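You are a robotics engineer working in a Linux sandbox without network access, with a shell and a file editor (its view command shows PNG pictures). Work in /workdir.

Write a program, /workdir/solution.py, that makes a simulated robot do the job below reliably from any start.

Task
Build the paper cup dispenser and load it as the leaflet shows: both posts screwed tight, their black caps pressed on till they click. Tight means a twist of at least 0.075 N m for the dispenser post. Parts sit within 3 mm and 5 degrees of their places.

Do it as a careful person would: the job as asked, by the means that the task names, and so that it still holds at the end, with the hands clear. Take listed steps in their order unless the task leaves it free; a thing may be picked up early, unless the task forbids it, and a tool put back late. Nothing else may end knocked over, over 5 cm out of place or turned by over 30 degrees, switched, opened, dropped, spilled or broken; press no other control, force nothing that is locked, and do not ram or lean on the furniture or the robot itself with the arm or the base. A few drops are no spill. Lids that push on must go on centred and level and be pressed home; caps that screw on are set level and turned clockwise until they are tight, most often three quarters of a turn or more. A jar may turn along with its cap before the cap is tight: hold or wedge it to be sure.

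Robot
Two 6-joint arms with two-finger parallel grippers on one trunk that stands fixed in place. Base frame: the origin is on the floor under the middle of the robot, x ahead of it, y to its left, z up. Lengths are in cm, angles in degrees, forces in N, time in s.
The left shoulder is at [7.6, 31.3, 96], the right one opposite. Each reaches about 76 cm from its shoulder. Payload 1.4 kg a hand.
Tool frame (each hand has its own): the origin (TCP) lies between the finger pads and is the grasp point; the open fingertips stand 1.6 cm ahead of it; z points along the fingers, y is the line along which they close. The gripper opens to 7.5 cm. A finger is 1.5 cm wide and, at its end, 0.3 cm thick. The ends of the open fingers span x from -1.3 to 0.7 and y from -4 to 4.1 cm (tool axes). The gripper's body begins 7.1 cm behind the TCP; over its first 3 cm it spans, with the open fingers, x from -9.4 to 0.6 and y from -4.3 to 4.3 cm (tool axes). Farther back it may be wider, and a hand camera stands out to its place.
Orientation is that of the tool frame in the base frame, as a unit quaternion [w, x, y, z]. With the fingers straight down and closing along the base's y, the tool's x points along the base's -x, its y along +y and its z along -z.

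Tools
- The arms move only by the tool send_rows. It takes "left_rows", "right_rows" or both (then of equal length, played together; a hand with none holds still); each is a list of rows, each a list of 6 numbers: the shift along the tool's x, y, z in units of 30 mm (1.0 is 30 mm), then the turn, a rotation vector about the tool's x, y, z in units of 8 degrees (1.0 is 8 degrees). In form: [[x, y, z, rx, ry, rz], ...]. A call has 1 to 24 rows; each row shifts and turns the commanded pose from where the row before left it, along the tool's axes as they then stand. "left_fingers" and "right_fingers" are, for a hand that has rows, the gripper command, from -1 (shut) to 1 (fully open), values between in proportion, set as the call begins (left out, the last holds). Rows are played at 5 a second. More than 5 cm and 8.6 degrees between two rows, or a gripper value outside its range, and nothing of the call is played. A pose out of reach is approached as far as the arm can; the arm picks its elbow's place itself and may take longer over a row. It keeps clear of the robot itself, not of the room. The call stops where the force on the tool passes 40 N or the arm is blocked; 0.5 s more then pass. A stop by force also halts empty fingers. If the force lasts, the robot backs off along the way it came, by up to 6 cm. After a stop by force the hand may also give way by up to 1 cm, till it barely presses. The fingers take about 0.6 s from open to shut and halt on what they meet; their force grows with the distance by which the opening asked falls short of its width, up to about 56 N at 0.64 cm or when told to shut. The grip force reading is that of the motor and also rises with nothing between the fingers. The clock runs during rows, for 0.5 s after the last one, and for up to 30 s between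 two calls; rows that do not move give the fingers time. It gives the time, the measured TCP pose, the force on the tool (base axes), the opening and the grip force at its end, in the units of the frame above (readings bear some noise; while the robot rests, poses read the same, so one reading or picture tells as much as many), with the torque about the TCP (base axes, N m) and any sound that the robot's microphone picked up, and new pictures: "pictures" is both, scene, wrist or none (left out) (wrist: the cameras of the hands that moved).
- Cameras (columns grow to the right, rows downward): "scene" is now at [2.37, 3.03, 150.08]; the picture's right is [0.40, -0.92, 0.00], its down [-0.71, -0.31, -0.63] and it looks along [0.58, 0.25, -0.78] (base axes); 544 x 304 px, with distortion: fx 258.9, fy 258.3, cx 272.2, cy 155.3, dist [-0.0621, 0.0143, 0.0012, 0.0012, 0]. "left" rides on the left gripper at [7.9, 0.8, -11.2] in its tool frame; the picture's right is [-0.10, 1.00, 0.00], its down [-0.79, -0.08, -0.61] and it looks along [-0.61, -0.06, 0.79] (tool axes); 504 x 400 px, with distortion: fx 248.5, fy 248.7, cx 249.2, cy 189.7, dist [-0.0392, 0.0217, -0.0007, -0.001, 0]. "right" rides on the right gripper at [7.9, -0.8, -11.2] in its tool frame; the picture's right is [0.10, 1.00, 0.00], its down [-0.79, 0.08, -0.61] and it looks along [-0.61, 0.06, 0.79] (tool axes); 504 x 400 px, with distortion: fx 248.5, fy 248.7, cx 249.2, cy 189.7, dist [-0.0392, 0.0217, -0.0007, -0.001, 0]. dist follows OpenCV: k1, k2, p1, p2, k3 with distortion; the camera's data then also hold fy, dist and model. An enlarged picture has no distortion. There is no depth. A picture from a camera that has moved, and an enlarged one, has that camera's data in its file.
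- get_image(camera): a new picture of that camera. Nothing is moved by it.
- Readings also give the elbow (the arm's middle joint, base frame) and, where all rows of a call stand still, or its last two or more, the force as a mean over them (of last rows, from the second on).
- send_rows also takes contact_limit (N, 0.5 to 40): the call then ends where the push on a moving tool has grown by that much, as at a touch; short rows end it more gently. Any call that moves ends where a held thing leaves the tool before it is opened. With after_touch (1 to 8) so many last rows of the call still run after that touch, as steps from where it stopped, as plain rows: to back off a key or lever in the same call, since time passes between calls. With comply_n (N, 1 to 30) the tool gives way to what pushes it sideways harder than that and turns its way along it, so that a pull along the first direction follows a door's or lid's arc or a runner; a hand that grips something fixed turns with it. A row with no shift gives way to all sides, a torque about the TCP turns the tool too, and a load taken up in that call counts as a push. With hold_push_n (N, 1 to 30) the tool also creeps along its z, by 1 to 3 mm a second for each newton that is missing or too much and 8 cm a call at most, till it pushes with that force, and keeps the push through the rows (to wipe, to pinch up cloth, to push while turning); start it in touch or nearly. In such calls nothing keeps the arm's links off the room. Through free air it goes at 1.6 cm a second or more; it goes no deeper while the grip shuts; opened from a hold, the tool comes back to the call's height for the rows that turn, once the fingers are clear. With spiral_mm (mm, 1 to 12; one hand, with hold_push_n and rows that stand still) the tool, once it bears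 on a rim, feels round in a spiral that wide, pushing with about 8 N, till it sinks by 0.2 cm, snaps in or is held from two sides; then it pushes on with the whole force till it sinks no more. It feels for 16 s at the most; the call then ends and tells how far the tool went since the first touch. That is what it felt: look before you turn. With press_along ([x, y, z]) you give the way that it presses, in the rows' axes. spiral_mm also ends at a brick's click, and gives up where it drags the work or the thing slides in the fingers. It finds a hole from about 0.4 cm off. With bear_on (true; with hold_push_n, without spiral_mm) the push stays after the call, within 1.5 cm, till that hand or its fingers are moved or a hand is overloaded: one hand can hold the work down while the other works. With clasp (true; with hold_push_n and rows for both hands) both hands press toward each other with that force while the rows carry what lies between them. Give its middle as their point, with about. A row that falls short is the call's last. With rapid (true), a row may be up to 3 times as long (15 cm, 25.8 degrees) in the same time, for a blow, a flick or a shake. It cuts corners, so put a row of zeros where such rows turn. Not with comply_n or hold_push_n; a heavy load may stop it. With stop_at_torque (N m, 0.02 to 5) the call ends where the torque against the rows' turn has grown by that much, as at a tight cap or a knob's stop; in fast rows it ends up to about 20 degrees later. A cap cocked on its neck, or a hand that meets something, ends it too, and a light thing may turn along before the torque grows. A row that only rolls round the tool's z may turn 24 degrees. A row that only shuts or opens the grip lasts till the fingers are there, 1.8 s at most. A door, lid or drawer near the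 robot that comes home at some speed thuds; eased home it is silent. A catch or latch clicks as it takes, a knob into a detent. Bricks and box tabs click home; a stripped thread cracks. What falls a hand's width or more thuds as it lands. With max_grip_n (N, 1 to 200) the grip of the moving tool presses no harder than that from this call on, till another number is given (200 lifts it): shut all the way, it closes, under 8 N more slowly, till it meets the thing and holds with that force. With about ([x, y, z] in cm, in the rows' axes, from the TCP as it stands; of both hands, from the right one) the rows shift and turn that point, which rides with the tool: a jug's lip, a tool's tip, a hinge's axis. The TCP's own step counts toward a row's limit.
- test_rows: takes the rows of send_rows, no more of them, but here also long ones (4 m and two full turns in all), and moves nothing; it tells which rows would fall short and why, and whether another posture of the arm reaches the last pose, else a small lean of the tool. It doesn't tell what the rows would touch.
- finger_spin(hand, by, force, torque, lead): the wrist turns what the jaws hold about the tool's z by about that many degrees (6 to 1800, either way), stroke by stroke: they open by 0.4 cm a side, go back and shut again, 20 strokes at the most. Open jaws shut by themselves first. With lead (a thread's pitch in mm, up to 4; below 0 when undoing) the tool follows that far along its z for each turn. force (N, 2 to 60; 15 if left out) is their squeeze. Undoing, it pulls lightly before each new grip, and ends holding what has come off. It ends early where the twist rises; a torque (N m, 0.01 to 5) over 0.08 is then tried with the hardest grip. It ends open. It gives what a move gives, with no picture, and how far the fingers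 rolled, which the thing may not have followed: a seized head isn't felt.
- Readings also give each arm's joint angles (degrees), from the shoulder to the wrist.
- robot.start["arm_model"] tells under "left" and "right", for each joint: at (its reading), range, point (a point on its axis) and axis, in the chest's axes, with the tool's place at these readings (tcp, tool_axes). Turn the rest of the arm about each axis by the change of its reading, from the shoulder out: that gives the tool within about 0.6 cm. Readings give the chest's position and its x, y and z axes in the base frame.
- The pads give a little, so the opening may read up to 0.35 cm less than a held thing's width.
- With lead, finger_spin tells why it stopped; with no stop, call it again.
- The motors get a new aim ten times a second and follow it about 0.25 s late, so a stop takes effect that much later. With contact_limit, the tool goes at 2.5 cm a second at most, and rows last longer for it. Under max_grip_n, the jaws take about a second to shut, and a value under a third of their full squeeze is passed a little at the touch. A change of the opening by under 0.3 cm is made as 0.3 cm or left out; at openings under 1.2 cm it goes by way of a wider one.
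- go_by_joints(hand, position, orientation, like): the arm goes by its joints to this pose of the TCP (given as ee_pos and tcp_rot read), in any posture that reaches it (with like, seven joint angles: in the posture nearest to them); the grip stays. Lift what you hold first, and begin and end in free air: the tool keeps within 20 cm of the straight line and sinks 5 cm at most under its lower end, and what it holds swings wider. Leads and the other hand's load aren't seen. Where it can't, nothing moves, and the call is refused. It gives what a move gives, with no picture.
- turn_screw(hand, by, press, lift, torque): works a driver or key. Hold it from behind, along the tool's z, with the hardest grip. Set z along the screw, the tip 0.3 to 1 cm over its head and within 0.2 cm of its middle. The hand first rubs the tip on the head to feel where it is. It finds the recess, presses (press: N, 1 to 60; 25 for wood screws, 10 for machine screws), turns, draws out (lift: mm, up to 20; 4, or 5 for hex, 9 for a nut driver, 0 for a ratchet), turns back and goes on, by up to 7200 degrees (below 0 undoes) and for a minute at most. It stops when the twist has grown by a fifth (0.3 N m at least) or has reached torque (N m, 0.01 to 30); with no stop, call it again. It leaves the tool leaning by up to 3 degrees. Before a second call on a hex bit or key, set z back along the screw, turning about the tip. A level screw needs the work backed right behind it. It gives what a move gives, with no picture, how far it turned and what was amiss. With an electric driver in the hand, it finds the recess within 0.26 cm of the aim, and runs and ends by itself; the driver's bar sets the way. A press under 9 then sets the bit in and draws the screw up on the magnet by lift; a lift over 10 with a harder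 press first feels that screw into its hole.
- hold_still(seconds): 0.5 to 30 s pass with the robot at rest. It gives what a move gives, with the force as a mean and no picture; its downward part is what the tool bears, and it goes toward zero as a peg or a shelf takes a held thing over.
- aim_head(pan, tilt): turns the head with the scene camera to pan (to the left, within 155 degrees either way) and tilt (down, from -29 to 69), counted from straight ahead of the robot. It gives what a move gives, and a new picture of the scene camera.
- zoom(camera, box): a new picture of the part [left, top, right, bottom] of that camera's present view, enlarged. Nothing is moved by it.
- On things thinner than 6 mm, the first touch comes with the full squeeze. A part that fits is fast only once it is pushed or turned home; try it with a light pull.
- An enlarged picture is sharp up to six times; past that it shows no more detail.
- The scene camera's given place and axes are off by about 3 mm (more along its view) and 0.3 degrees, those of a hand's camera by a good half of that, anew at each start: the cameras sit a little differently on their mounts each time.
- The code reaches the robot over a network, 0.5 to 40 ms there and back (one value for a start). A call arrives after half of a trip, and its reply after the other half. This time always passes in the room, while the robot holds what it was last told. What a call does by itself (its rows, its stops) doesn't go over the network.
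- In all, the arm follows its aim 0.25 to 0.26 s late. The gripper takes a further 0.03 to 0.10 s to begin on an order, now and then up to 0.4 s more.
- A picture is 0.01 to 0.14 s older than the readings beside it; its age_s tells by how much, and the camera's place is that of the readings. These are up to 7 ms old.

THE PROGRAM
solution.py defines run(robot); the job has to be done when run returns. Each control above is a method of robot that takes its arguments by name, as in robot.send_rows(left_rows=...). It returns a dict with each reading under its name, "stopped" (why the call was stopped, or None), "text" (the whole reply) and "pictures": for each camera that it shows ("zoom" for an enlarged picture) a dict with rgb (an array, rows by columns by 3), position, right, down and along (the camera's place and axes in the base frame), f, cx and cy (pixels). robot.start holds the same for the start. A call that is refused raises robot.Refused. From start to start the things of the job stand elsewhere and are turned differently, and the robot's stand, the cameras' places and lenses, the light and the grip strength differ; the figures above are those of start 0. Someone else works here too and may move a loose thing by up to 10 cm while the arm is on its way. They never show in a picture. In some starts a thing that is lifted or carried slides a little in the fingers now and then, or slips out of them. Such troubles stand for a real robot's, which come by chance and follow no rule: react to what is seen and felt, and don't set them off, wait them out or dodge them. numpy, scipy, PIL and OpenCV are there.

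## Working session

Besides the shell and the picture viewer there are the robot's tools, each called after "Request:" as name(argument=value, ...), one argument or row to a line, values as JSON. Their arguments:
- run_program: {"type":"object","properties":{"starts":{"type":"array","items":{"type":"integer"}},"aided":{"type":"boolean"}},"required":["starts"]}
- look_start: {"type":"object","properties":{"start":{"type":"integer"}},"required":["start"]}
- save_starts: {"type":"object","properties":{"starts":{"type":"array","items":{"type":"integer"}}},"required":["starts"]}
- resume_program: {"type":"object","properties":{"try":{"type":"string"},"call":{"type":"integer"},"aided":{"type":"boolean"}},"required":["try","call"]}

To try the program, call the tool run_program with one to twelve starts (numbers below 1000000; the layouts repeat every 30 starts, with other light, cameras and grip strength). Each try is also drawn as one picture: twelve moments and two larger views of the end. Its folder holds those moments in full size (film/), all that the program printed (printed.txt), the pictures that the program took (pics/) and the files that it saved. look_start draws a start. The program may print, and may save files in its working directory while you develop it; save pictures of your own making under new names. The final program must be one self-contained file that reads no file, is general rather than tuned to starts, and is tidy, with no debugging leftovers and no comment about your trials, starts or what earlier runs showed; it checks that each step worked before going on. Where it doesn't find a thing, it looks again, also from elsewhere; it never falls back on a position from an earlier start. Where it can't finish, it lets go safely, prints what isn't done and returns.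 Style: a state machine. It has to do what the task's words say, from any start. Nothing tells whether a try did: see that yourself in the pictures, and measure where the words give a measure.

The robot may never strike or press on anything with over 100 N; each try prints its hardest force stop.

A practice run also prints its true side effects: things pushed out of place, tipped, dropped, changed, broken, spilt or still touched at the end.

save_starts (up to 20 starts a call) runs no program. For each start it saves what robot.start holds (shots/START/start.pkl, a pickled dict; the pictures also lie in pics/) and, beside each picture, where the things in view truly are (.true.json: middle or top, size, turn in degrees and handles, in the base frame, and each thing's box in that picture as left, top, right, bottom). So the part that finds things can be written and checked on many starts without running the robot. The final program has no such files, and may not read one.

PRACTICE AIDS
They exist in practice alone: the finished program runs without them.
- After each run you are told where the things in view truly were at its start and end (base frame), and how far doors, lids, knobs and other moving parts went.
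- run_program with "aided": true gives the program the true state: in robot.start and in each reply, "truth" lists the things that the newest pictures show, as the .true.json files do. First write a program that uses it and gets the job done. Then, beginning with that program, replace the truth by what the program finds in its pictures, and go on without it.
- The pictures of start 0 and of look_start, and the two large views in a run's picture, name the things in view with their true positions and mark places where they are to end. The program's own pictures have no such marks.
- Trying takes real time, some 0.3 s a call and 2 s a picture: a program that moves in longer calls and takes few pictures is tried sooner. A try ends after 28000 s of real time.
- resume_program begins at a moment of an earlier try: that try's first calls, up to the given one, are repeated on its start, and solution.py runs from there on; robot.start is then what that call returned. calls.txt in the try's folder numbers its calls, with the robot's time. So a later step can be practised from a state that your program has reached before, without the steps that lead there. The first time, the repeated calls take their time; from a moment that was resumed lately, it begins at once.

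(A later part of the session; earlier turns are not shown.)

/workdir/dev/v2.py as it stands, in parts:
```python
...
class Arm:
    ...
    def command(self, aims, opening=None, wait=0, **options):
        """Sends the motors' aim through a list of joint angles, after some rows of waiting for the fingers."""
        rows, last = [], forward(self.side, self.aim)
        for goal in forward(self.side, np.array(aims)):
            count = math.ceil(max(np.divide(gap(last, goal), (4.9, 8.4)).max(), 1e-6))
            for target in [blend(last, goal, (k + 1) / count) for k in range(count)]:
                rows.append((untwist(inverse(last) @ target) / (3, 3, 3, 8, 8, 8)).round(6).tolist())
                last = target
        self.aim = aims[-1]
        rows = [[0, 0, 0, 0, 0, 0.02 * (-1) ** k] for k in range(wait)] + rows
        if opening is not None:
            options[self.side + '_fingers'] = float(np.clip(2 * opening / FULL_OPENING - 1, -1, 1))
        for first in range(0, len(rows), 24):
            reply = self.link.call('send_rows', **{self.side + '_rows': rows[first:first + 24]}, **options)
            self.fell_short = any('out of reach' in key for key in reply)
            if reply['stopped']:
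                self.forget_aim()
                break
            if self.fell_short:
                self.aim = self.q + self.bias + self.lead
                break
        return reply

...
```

View /workdir/runs/035_start391/film.png

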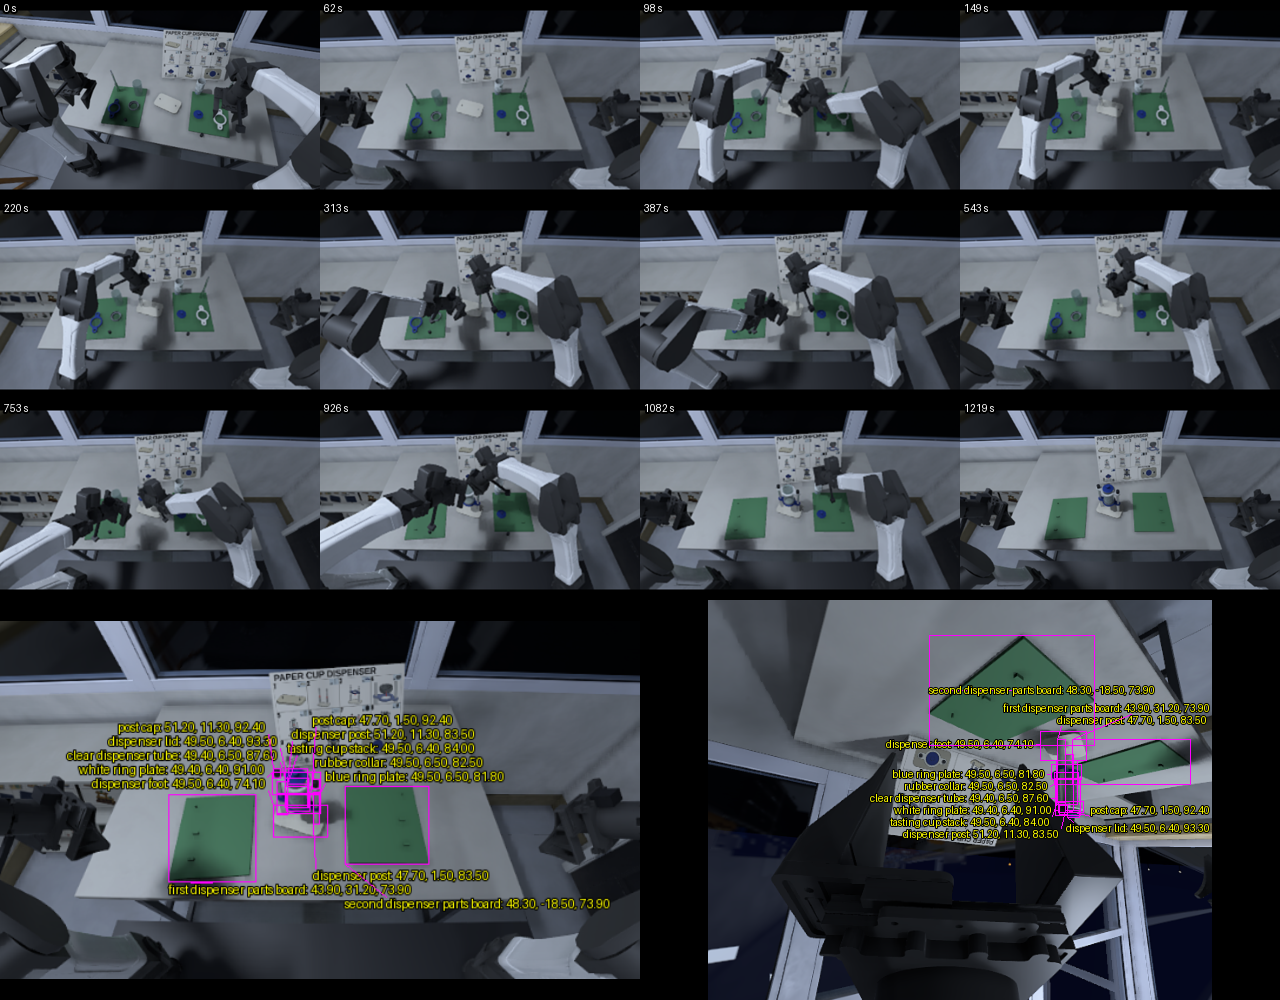

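Request:
run_program(
  starts=[400,401,402,403,404,405,406,407,408,409],
)

```text
start 400: the program ran to its end; ended at 1191 s after 936 calls; force stops 0; side effects: none; picture: runs/036_start400/film.png
truly, at the start (base frame, cm): dispenser foot middle [43.5, 4.4, 74.1], turned -58.0 degrees; blue ring plate middle [39.3, 32.0, 75.0], turned 0.0 degrees; rubber collar middle [46.6, 21.4, 74.9], turned 31.0 degrees; clear dispenser tube middle [66.7, 19.8, 78.0], turned 149.0 degrees; white ring plate middle [37.8, -28.7, 75.0], turned -1.0 degrees; tasting cup stack middle [53.3, -23.1, 79.4], turned -42.0 degrees; dispenser lid middle [42.8, -18.6, 75.2], turned 52.0 degrees; dispenser post middle [52.8, 33.5, 83.1], turned -90.0 degrees; dispenser post middle [51.3, -30.5, 83.1], turned -91.0 degrees; post cap middle [28.3, 20.8, 74.0], turned -150.0 degrees; post cap middle [39.7, -10.6, 73.8], turned 178.0 degrees; second dispenser parts board middle [41.9, -23.3, 73.9], turned -91.0 degrees; first dispenser parts board middle [43.3, 26.5, 73.9], turned -90.0 degrees
truly, at the end (base frame, cm): dispenser foot middle [43.5, 4.4, 74.1], turned -58.0 degrees; blue ring plate middle [43.6, 4.4, 81.8], turned -58.0 degrees; rubber collar middle [43.6, 4.4, 82.5], turned 30.0 degrees; clear dispenser tube middle [43.5, 4.4, 87.6], turned 121.0 degrees; white ring plate middle [43.5, 4.4, 91.0], turned 122.0 degrees; tasting cup stack middle [43.5, 4.4, 84.0], turned -15.0 degrees; dispenser lid middle [43.6, 4.5, 93.3], turned 75.0 degrees; dispenser post middle [40.8, 8.8, 83.5], turned -115.0 degrees; dispenser post middle [46.3, 0.0, 83.5], turned -48.0 degrees; post cap middle [40.8, 8.8, 92.4], turned -158.0 degrees; post cap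 middle [46.3, 0.0, 92.4], turned 161.0 degrees; first dispenser parts board middle [43.1, 26.1, 73.9], turned -89.0 degrees; second dispenser parts board middle [41.9, -23.3, 73.9], turned -91.0 degrees
The dispenser is built and loaded.

start 401: the program ran to its end; ended at 1263 s after 955 calls; force stops 0; side effects: none; picture: runs/036_start401/film.png
truly, at the start (base frame, cm): dispenser foot middle [48.3, 11.1, 74.1], turned -80.0 degrees; blue ring plate middle [44.1, 40.9, 75.0], turned 4.0 degrees; rubber collar middle [45.9, 31.1, 74.9], turned 167.0 degrees; white ring plate middle [44.3, -19.0, 75.0], turned 0.0 degrees; tasting cup stack middle [58.2, -5.2, 79.4], turned 117.0 degrees; dispenser lid middle [48.1, -11.1, 75.2], turned 178.0 degrees; dispenser post middle [57.4, 43.3, 83.1], turned -86.0 degrees; dispenser post middle [57.8, -20.5, 83.1], turned -90.0 degrees; post cap middle [35.1, 36.2, 74.8], turned -176.0 degrees; post cap middle [34.5, -0.8, 73.8], turned 18.0 degrees; first dispenser parts board middle [48.5, 35.7, 73.9], turned -86.0 degrees; second dispenser parts board middle [48.3, -13.5, 73.9], turned -90.0 degrees
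truly, at the end (base frame, cm): dispenser foot middle [41.4, 40.5, 74.9], turned -8.0 degrees; blue ring plate middle [41.4, 40.5, 82.6], turned -7.0 degrees; rubber collar middle [41.4, 40.5, 83.3], turned -178.0 degrees; clear dispenser tube middle [41.4, 40.5, 88.4], turned 37.0 degrees; white ring plate middle [41.4, 40.5, 91.8], turned 172.0 degrees; tasting cup stack middle [41.4, 40.6, 84.8], turned -155.0 degrees; dispenser lid middle [48.1, -11.1, 75.2], turned 178.0 degrees; dispenser post middle [36.3, 41.2, 84.3], turned -44.0 degrees; dispenser post middle [46.6, 39.8, 84.3], turned 12.0 degrees; post cap middle [36.3, 41.2, 93.2], turned -123.0 degrees; post cap middle [46.6, 39.8, 93.2], turned 40.0 degrees; first dispenser parts board middle [46.6, 41.1, 73.9], turned -91.0 degrees
Setback: the cups does not sit right.
Setback: the cups is not in the fingers.
Setback: the cups is not in the fingers.
Setback: the cups is not in the fingers.
Setback: the cups is not in the fingers.
Setback: the cups is not in the fingers.
Setback: the cups is not in the fingers.
Setback: a move was stopped in row 24 (left hand): the held thing left the tool.
Setback: the cups is not in the fingers.
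Setback: a move was stopped in row 9 (left hand): the held thing left the tool.
Not done: cups loaded, lid pressed home.

start 402: the program ran to its end; ended at 990 s after 821 calls; force stops 0; side effects: none; picture: runs/036_start402/film.png
truly, at the start (base frame, cm): dispenser foot middle [52.2, 6.6, 74.1], turned -106.0 degrees; blue ring plate middle [47.5, 36.1, 75.0], turned -1.0 degrees; rubber collar middle [50.3, 25.1, 74.9], turned -91.0 degrees; clear dispenser tube middle [70.6, 27.3, 78.0], turned -128.0 degrees; white ring plate middle [49.3, -24.0, 75.0], turned 0.0 degrees; tasting cup stack middle [65.1, -9.7, 79.4], turned -4.0 degrees; dispenser lid middle [52.3, -13.0, 75.2], turned -90.0 degrees; dispenser post middle [61.1, 37.3, 83.1], turned -91.0 degrees; dispenser post middle [62.8, -25.5, 83.1], turned -90.0 degrees; post cap middle [43.0, 29.7, 74.8], turned -139.0 degrees; post cap middle [40.9, -14.0, 74.8], turned 165.0 degrees; second dispenser parts board middle [53.3, -18.5, 73.9], turned -90.0 degrees; first dispenser parts board middle [51.4, 30.5, 73.9], turned -91.0 degrees
truly, at the end (base frame, cm): dispenser foot middle [52.3, 6.6, 74.1], turned -106.0 degrees; blue ring plate middle [52.4, 6.6, 81.8], turned -106.0 degrees; rubber collar middle [52.4, 6.6, 82.5], turned -120.0 degrees; clear dispenser tube middle [52.4, 6.6, 87.6], turned -134.0 degrees; white ring plate middle [52.4, 6.6, 91.0], turned 74.0 degrees; tasting cup stack middle [52.4, 6.6, 84.0], turned 9.0 degrees; dispenser lid middle [52.5, 6.6, 93.3], turned -76.0 degrees; dispenser post middle [53.7, 11.6, 83.5], turned -120.0 degrees; dispenser post middle [50.9, 1.6, 83.5], turned -60.0 degrees; post cap middle [53.7, 11.6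, 92.4], turned -144.0 degrees; post cap middle [50.9, 1.6, 92.4], turned -171.0 degrees; first dispenser parts board middle [51.4, 30.5, 73.9], turned -91.0 degrees
Setback: the tube is not where it was.
The dispenser is built and loaded.

start 403: the program ran to its end; ended at 1197 s after 956 calls; force stops 0; side effects: none; picture: runs/036_start403/film.png
truly, at the start (base frame, cm): dispenser foot middle [49.5, 2.9, 74.1], turned -78.0 degrees; blue ring plate middle [44.3, 37.0, 75.0], turned 0.0 degrees; rubber collar middle [47.3, 26.0, 74.9], turned -90.0 degrees; clear dispenser tube middle [64.7, 34.3, 78.0], turned -90.0 degrees; white ring plate middle [44.3, -24.0, 75.0], turned 0.0 degrees; tasting cup stack middle [70.8, -15.1, 78.6], turned 122.0 degrees; dispenser lid middle [45.3, -15.5, 75.2], turned 104.0 degrees; dispenser post middle [57.8, 38.5, 83.1], turned -90.0 degrees; dispenser post middle [57.8, -25.5, 83.1], turned -90.0 degrees; post cap middle [42.4, 16.2, 74.0], turned -153.0 degrees; post cap middle [35.4, -12.0, 74.8], turned 56.0 degrees; second dispenser parts board middle [48.3, -18.5, 73.9], turned -90.0 degrees; first dispenser parts board middle [48.3, 31.5, 73.9], turned -90.0 degrees
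truly, at the end (base frame, cm): dispenser foot middle [49.6, 2.9, 74.1], turned -78.0 degrees; blue ring plate middle [49.6, 3.0, 81.8], turned -78.0 degrees; rubber collar middle [49.6, 2.9, 82.5], turned -93.0 degrees; clear dispenser tube middle [49.6, 2.9, 87.6], turned -118.0 degrees; white ring plate middle [49.6, 2.9, 91.0], turned 102.0 degrees; tasting cup stack middle [49.6, 3.0, 84.0], turned 139.0 degrees; dispenser lid middle [49.6, 2.9, 93.3], turned 115.0 degrees; dispenser post middle [48.4, 8.0, 83.5], turned -129.0 degrees; dispenser post middle [50.7, -2.1, 83.5], turned -56.0 degrees; post cap middle [48.4, 8.0, 92.4], turned -160.0 degrees; post cap middle [50.7, -2.1, 92.4], turned 58.0 degrees; first dispenser parts board middle [48.3, 31.5, 73.9], turned -90.0 degrees; second dispenser parts board middle [48.3, -18.5, 73.9], turned -90.0 degrees
Setback: the collar is not where it was.
The dispenser is built and loaded.

start 404: the program ran to its end; ended at 1106 s after 889 calls; force stops 0; side effects: none; picture: runs/036_start404/film.png
truly, at the start (base frame, cm): dispenser foot middle [53.9, 4.0, 74.1], turned -73.0 degrees; blue ring plate middle [47.0, 31.7, 75.0], turned -3.0 degrees; rubber collar middle [49.3, 20.6, 74.9], turned -93.0 degrees; clear dispenser tube middle [69.7, 16.2, 78.0], turned 174.0 degrees; white ring plate middle [48.1, -28.7, 75.0], turned 3.0 degrees; tasting cup stack middle [69.4, -19.3, 78.6], turned -148.0 degrees; dispenser lid middle [50.4, -19.0, 75.2], turned -32.0 degrees; dispenser post middle [60.5, 32.4, 83.1], turned -93.0 degrees; post cap middle [44.1, 11.4, 74.0], turned -129.0 degrees; post cap middle [41.5, -8.1, 74.0], turned -10.0 degrees; second dispenser parts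 board middle [51.8, -23.0, 73.9], turned -87.0 degrees; first dispenser parts board middle [50.6, 26.0, 73.9], turned -93.0 degrees
truly, at the end (base frame, cm): dispenser foot middle [53.8, 3.9, 74.1], turned -73.0 degrees; blue ring plate middle [53.9, 3.9, 81.8], turned -73.0 degrees; rubber collar middle [53.9, 3.9, 82.5], turned -110.0 degrees; clear dispenser tube middle [53.9, 3.9, 87.6], turned 152.0 degrees; white ring plate middle [53.9, 3.9, 91.0], turned 107.0 degrees; tasting cup stack middle [53.9, 3.9, 84.0], turned -118.0 degrees; dispenser lid middle [53.9, 3.9, 93.3], turned -16.0 degrees; dispenser post middle [52.3, 8.9, 83.5], turned -118.0 degrees; dispenser post middle [55.4, -1.0, 83.5], turned -59.0 degrees; post cap middle [52.3, 8.9, 92.4], turned -113.0 degrees; post cap middle [55.4, -1.0, 92.4], turned 5.0 degrees; first dispenser parts board middle [50.6, 26.0, 73.9], turned -93.0 degrees; second dispenser parts board middle [51.8, -23.0, 73.9], turned -87.0 degrees
The dispenser is built and loaded.

start 405: the program ran to its end; ended at 1017 s after 829 calls; force stops 0; side effects: none; picture: runs/036_start405/film.png
truly, at the start (base frame, cm): dispenser foot middle [51.5, 3.4, 74.1], turned -92.0 degrees; blue ring plate middle [50.6, 36.1, 75.0], turned -2.0 degrees; rubber collar middle [50.8, 25.2, 74.9], turned 179.0 degrees; clear dispenser tube middle [70.0, 21.1, 78.4], turned 117.0 degrees; white ring plate middle [49.3, -24.0, 75.0], turned 0.0 degrees; tasting cup stack middle [71.8, -12.2, 78.6], turned 114.0 degrees; dispenser lid middle [52.3, -13.0, 75.2], turned -90.0 degrees; dispenser post middle [64.1, 37.2, 83.1], turned -92.0 degrees; dispenser post middle [62.8, -25.5, 83.1], turned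 -90.0 degrees; post cap middle [42.4, 27.9, 74.8], turned -164.0 degrees; post cap middle [40.6, -3.9, 74.0], turned -69.0 degrees; second dispenser parts board middle [53.3, -18.5, 73.9], turned -90.0 degrees; first dispenser parts board middle [54.4, 30.5, 73.9], turned -92.0 degrees
truly, at the end (base frame, cm): dispenser foot middle [51.5, 3.5, 74.1], turned -92.0 degrees; blue ring plate middle [51.6, 3.4, 81.8], turned -92.0 degrees; rubber collar middle [51.6, 3.4, 82.5], turned 144.0 degrees; clear dispenser tube middle [51.6, 3.4, 87.6], turned 116.0 degrees; white ring plate middle [51.6, 3.4, 91.0], turned 88.0 degrees; tasting cup stack middle [51.6, 3.3, 84.0], turned 137.0 degrees; dispenser lid middle [51.6, 3.4, 93.3], turned -71.0 degrees; dispenser post middle [51.7, 8.6, 83.5], turned -124.0 degrees; dispenser post middle [51.3, -1.7, 83.5], turned -63.0 degrees; post cap middle [51.7, 8.6, 92.4], turned 174.0 degrees; post cap middle [51.3, -1.7, 92.4], turned -62.0 degrees; first dispenser parts board middle [54.4, 30.5, 73.9], turned -92.0 degrees
The dispenser is built and loaded.

start 406: the program ran to its end; ended at 1180 s after 960 calls; force stops 0; side effects: none; picture: runs/036_start406/film.png
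truly, at the start (base frame, cm): dispenser foot middle [51.0, 6.7, 74.1], turned -84.0 degrees; blue ring plate middle [49.3, 37.0, 75.0], turned 0.0 degrees; rubber collar middle [55.7, 28.7, 74.9], turned -179.0 degrees; clear dispenser tube middle [76.2, 25.9, 78.0], turned 20.0 degrees; white ring plate middle [48.1, -22.9, 75.0], turned -5.0 degrees; tasting cup stack middle [60.8, -11.4, 79.4], turned -36.0 degrees; dispenser lid middle [52.2, -12.3, 75.2], turned -95.0 degrees; dispenser post middle [62.8, 38.5, 83.1], turned -90.0 degrees; dispenser post middle [61.4, -25.7, 83.1], turned -95.0 degrees; post cap middle [37.2, 34.3, 73.8], turned 93.0 degrees; post cap middle [40.1, -12.7, 74.8], turned -124.0 degrees; first dispenser parts board middle [53.3, 31.5, 73.9], turned -90.0 degrees; second dispenser parts board middle [52.6, -17.8, 73.9], turned -95.0 degrees
truly, at the end (base frame, cm): dispenser foot middle [51.1, 6.7, 74.1], turned -84.0 degrees; blue ring plate middle [51.1, 6.7, 81.8], turned -84.0 degrees; rubber collar middle [51.2, 6.8, 82.5], turned 156.0 degrees; clear dispenser tube middle [51.2, 6.8, 87.6], turned 27.0 degrees; white ring plate middle [51.1, 6.7, 91.0], turned 96.0 degrees; tasting cup stack middle [51.2, 6.8, 84.0], turned -17.0 degrees; dispenser lid middle [51.2, 6.8, 93.3], turned -81.0 degrees; dispenser post middle [50.5, 11.9, 83.5], turned -124.0 degrees; dispenser post middle [51.7, 1.6, 83.5], turned -58.0 degrees; post cap middle [50.5, 11.9, 92.4], turned 99.0 degrees; post cap middle [51.7, 1.6, 92.4], turned -110.0 degrees; first dispenser parts board middle [53.3, 31.5, 73.9], turned -90.0 degrees
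Setback: the cap has not clicked.
The dispenser is built and loaded.

start 407: the program ran to its end; ended at 1083 s after 869 calls; force stops 0; side effects: none; picture: runs/036_start407/film.png
truly, at the start (base frame, cm): dispenser foot middle [41.6, 3.4, 74.1], turned -76.0 degrees; blue ring plate middle [39.3, 32.0, 75.0], turned 0.0 degrees; rubber collar middle [41.0, 23.2, 74.9], turned -14.0 degrees; clear dispenser tube middle [62.0, 24.4, 78.0], turned -81.0 degrees; white ring plate middle [39.3, -29.0, 75.0], turned 0.0 degrees; tasting cup stack middle [52.4, -14.2, 79.4], turned -136.0 degrees; dispenser lid middle [42.3, -18.0, 75.2], turned -90.0 degrees; dispenser post middle [52.8, 33.5, 83.1], turned -90.0 degrees; dispenser post middle [52.8, -30.5, 83.1], turned -90.0 degrees; post cap middle [32.4, 11.1, 74.0], turned 177.0 degrees; post cap middle [39.8, -10.4, 74.0], turned -138.0 degrees; second dispenser parts board middle [43.3, -23.5, 73.9], turned -90.0 degrees; first dispenser parts board middle [43.3, 26.5, 73.9], turned -90.0 degrees
truly, at the end (base frame, cm): dispenser foot middle [41.7, 3.5, 74.1], turned -76.0 degrees; blue ring plate middle [41.7, 3.4, 81.8], turned -76.0 degrees; rubber collar middle [41.7, 3.5, 82.5], turned -43.0 degrees; clear dispenser tube middle [41.7, 3.4, 87.6], turned -109.0 degrees; white ring plate middle [41.6, 3.4, 91.0], turned -76.0 degrees; tasting cup stack middle [41.7, 3.5, 84.1], turned -110.0 degrees; dispenser lid middle [41.7, 3.5, 93.3], turned -65.0 degrees; dispenser post middle [40.4, 8.5, 83.5], turned -126.0 degrees; dispenser post middle [42.9, -1.6, 83.5], turned -57.0 degrees; post cap middle [40.4, 8.5, 92.4], turned -179.0 degrees; post cap middle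 [42.9, -1.6, 92.4], turned -123.0 degrees; first dispenser parts board middle [43.3, 26.5, 73.9], turned -90.0 degrees; second dispenser parts board middle [43.3, -23.5, 73.9], turned -90.0 degrees
Setback: no free way for the left arm.
The dispenser is built and loaded.

start 408: the program ran to its end; ended at 1292 s after 1070 calls; force stops 0; side effects: none; picture: runs/036_start408/film.png
truly, at the start (base frame, cm): dispenser foot middle [46.9, -5.7, 74.1], turned -93.0 degrees; blue ring plate middle [44.3, 27.0, 75.0], turned 0.0 degrees; rubber collar middle [47.3, 16.0, 74.9], turned -90.0 degrees; clear dispenser tube middle [66.2, 16.8, 76.8], turned 69.0 degrees; white ring plate middle [43.8, -33.5, 75.0], turned 0.0 degrees; tasting cup stack middle [69.9, -29.2, 78.6], turned -158.0 degrees; dispenser lid middle [48.4, -22.5, 75.2], turned 127.0 degrees; dispenser post middle [57.8, 28.5, 83.1], turned -90.0 degrees; dispenser post middle [57.3, -35.0, 83.1], turned -90.0 degrees; post cap middle [33.4, 26.2, 73.8], turned 88.0 degrees; post cap middle [40.1, -18.3, 74.8], turned -30.0 degrees; second dispenser parts board middle [47.8, -28.0, 73.9], turned -90.0 degrees; first dispenser parts board middle [48.3, 21.5, 73.9], turned -90.0 degrees
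truly, at the end (base frame, cm): dispenser foot middle [47.1, -5.7, 74.1], turned -91.0 degrees; blue ring plate middle [47.1, -5.6, 81.8], turned -91.0 degrees; rubber collar middle [47.0, -5.6, 82.5], turned -101.0 degrees; clear dispenser tube middle [47.0, -5.6, 87.6], turned -145.0 degrees; white ring plate middle [47.0, -5.7, 91.0], turned 89.0 degrees; tasting cup stack middle [47.0, -5.7, 84.0], turned -132.0 degrees; dispenser lid middle [47.1, -5.6, 93.3], turned 146.0 degrees; dispenser post middle [47.2, -0.5, 83.5], turned -125.0 degrees; dispenser post middle [47.0, -10.9, 83.5], turned -53.0 degrees; post cap middle [47.0, -10.9, 92.4], turned -17.0 degrees; post cap middle [47.2, -0.5, 92.4], turned -23.0 degrees; second dispenser parts board middle [47.8, -28.0, 73.9], turned -90.0 degrees; first dispenser parts board middle [48.2, 21.5, 73.9], turned -90.0 degrees
Setback: a move was stopped in row 14 (right hand): the held thing left the tool.
Setback: a move was stopped in row 3 (right hand): the held thing left the tool.
Setback: the cap is not where it was.
Setback: the left arm did not get there.
Setback: the hand does not get to the cap.
The dispenser is built and loaded.

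start 409: the program ran to its end; ended at 1101 s after 879 calls; force stops 0; side effects: none; picture: runs/036_start409/film.png
truly, at the start (base frame, cm): dispenser foot middle [53.9, 3.4, 74.1], turned -86.0 degrees; blue ring plate middle [48.4, 29.9, 75.0], turned 3.0 degrees; rubber collar middle [51.3, 20.3, 74.9], turned -10.0 degrees; clear dispenser tube middle [70.1, 20.9, 78.0], turned -24.0 degrees; white ring plate middle [49.3, -29.0, 75.0], turned 0.0 degrees; tasting cup stack middle [71.9, -17.2, 78.6], turned -177.0 degrees; dispenser lid middle [53.4, -20.5, 75.2], turned -157.0 degrees; dispenser post middle [61.8, 32.1, 83.1], turned -87.0 degrees; dispenser post middle [62.8, -30.5, 83.1], turned -90.0 degrees; post cap middle [43.2, 21.7, 74.8], turned 0.0 degrees; post cap middle [46.5, -9.7, 74.0], turned 44.0 degrees; second dispenser parts board middle [53.3, -23.5, 73.9], turned -90.0 degrees; first dispenser parts board middle [52.7, 24.6, 73.9], turned -87.0 degrees
truly, at the end (base frame, cm): dispenser foot middle [54.0, 3.5, 74.1], turned -86.0 degrees; blue ring plate middle [54.0, 3.4, 81.8], turned -86.0 degrees; rubber collar middle [54.0, 3.5, 82.5], turned -26.0 degrees; clear dispenser tube middle [54.0, 3.5, 87.6], turned -18.0 degrees; white ring plate middle [54.0, 3.4, 91.0], turned 94.0 degrees; tasting cup stack middle [54.0, 3.5, 84.0], turned -155.0 degrees; dispenser lid middle [54.1, 3.5, 93.3], turned -133.0 degrees; dispenser post middle [53.6, 8.7, 83.5], turned -110.0 degrees; dispenser post middle [54.3, -1.7, 83.5], turned -60.0 degrees; post cap middle [53.6, 8.7, 92.4], turned -7.0 degrees; post cap middle [54.3, -1.7, 92.4], turned 47.0 degrees; first dispenser parts board middle [52.7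, 24.6, 73.9], turned -87.0 degrees; second dispenser parts board middle [53.3, -23.5, 73.9], turned -90.0 degrees
The dispenser is built and loaded.
```

```bash
cd /workdir && cat dev/zs.py; wc -l runs/036_start401/calls.txt; ls runs/036_start401/pics | wc -l; ls runs/036_start401/pics | tail -5; ls runs/036_start401/film; awk '{print $1,$2,$4,$5,$6,$7,$8,$9}' runs/036_start401/calls.txt | sed -n '640,955p' | awk '{k=$3; if(k!=p){printf "\n%s %s %s", $1,$2,$3; p=k} else printf " ."}' | tr '\n' ';' | sed 's/send_rows/S/g; s/zoom/Z/g' | cut -c1-4000
```

```text
"""zooms of a run without a log: zs.py RUN calls..."""
import sys; sys.path.insert(0,'/workdir/dev')
from view import *
d=glob.glob('/workdir/runs/%s*'%sys.argv[1])[0]
ns=[int(l.split()[0]) for l in open(d+'/calls.txt') if l.split()[-1]=='zoom']
fs=sorted(glob.glob(d+'/pics/*_zoom.png'),key=lambda f:int(f.split('/')[-1].split('_')[0])); F=dict(zip(ns,fs))
ims=[cv2.imread(F[int(a)] if a.isdigit() else glob.glob(d+'/film/*_%s.png'%a)[0])[...,::-1] for a in sys.argv[2:]]
mont([cv2.resize((255*(i/255.)**0.75).astype(np.uint8),None,fx=480/i.shape[1],fy=480/i.shape[1],interpolation=cv2.INTER_AREA) for i in ims],labels=sys.argv[2:])
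955 runs/036_start401/calls.txt
850
994_zoom.png
995_zoom.json
995_zoom.png
997_zoom.json
997_zoom.png
00_0s.png
01_63s.png
02_103s.png
03_145s.png
04_213s.png
05_295s.png
06_411s.png
07_570s.png
08_789s.png
09_926s.png
10_1085s.png
11_1263s.png
;640 854.5 S;641 854.5 Z .;643 855.7 S . . . . . .;650 861.3 Z .;652 862.5 S . . . . . . . .;661 874.6 Z . .;664 878.8 S . .;667 884.1 Z . . . . . . . .;676 887.4 S .;678 892.2 Z .;680 893.4 S;681 893.4 Z;682 894.5 S . . . . . .;689 901.9 Z;690 906.5 S;691 906.5 Z . . . .;696 911.2 S;697 911.2 Z . .;700 913.0 S;701 913.0 Z .;703 914.3 S . . .;707 917.1 Z .;709 918.4 S . . . . . . . . . .;720 927.7 Z .;722 929.1 S . . . . . . . . . . . . . .;737 942.1 Z .;739 943.4 S . . . .;744 947.1 Z .;746 948.3 S . . . . .;752 952.9 Z .;754 954.4 S;755 954.4 Z . .;758 956.2 S . . . . .;764 960.8 Z .;766 962.1 S . . . .;771 965.8 Z .;773 967.1 S . . . . . .;780 973.1 Z . .;783 977.2 S;784 977.2 Z . .;787 980.8 S;788 980.8 Z . .;791 986.7 S . .;794 991.6 Z . . . . .;800 994.5 S . .;803 1002.8 Z .;805 1004.0 S;806 1004.1 Z;807 1005.2 S . . . . . .;814 1020.4 Z . . . . .;820 1023.7 S .;822 1029.1 Z .;824 1030.3 S;825 1030.3 Z;826 1031.4 S . . . . . .;833 1043.0 Z . . . . .;839 1063.8 S . .;842 1070.2 Z .;844 1071.5 S;845 1071.5 Z;846 1072.6 S . . . . . . .;854 1085.8 Z . . . . .;860 1105.1 S . .;863 1111.2 Z .;865 1112.5 S;866 1112.5 Z;867 1113.5 S . . . . .;873 1124.7 Z . . . . .;879 1140.9 S . .;882 1148.5 Z .;884 1149.8 S;885 1149.8 Z;886 1150.9 S . . . . .;892 1165.9 Z . . . . .;898 1183.3 S . .;901 1190.1 Z .;903 1191.4 S;904 1191.4 Z;905 1192.5 S . . . . . . . . . .;916 1213.4 Z . . . . . . . . . . . . . . . . . . . . . .;939 1236.2 S .;941 1241.7 Z .;943 1243.0 S;944 1243.0 Z;945 1244.2 S . . . . . . . . . .
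```

View /workdir/runs/036_start401/film.png

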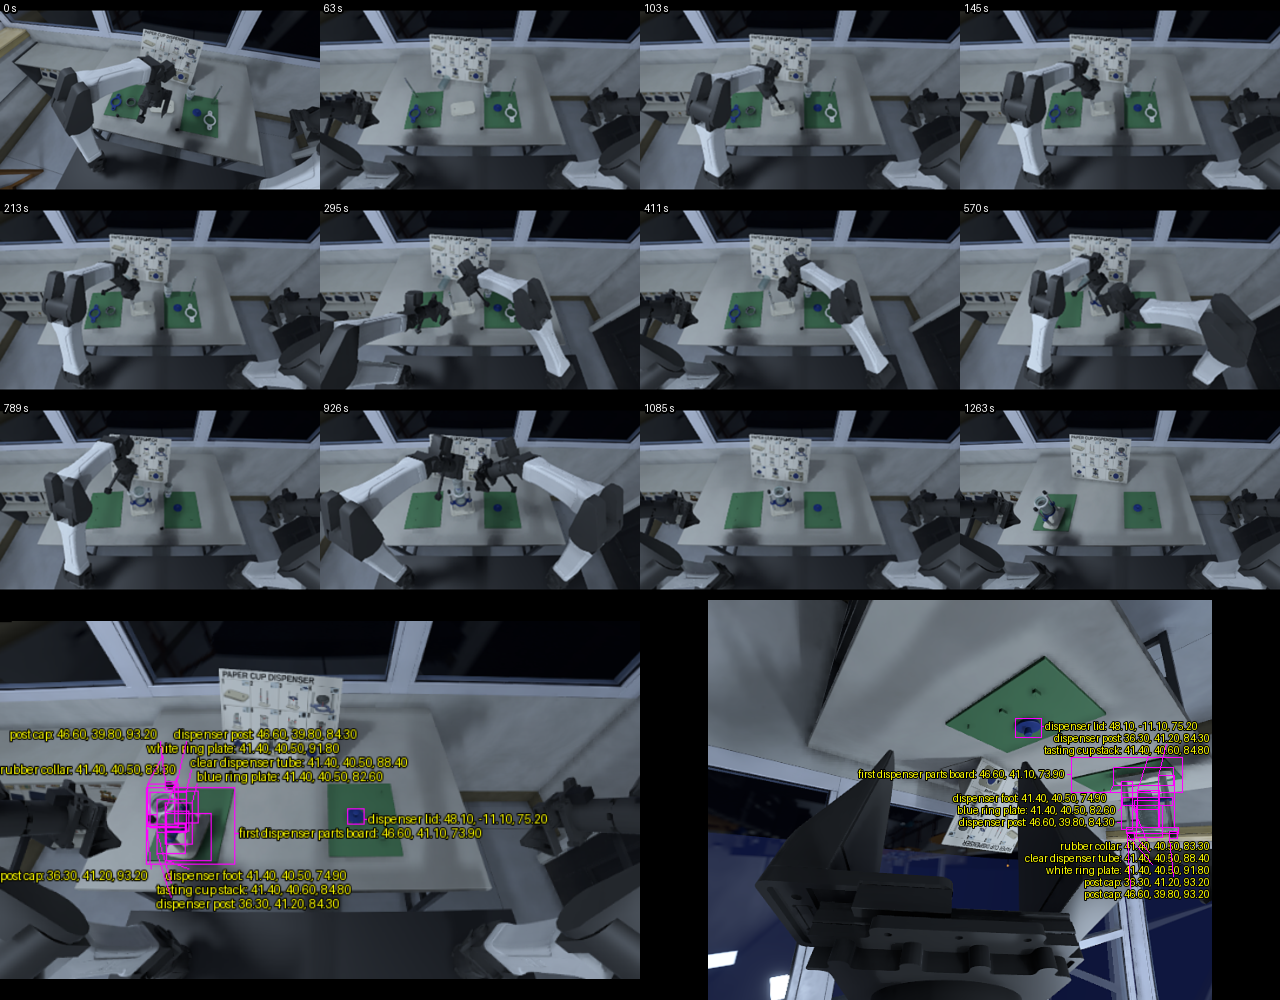

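```bash
cd /workdir && python dev/zs.py 036_start401 771 772 780 781 782 784 785 786 788 789 790 803 804 806 822 825
```

```text
(no output)
```

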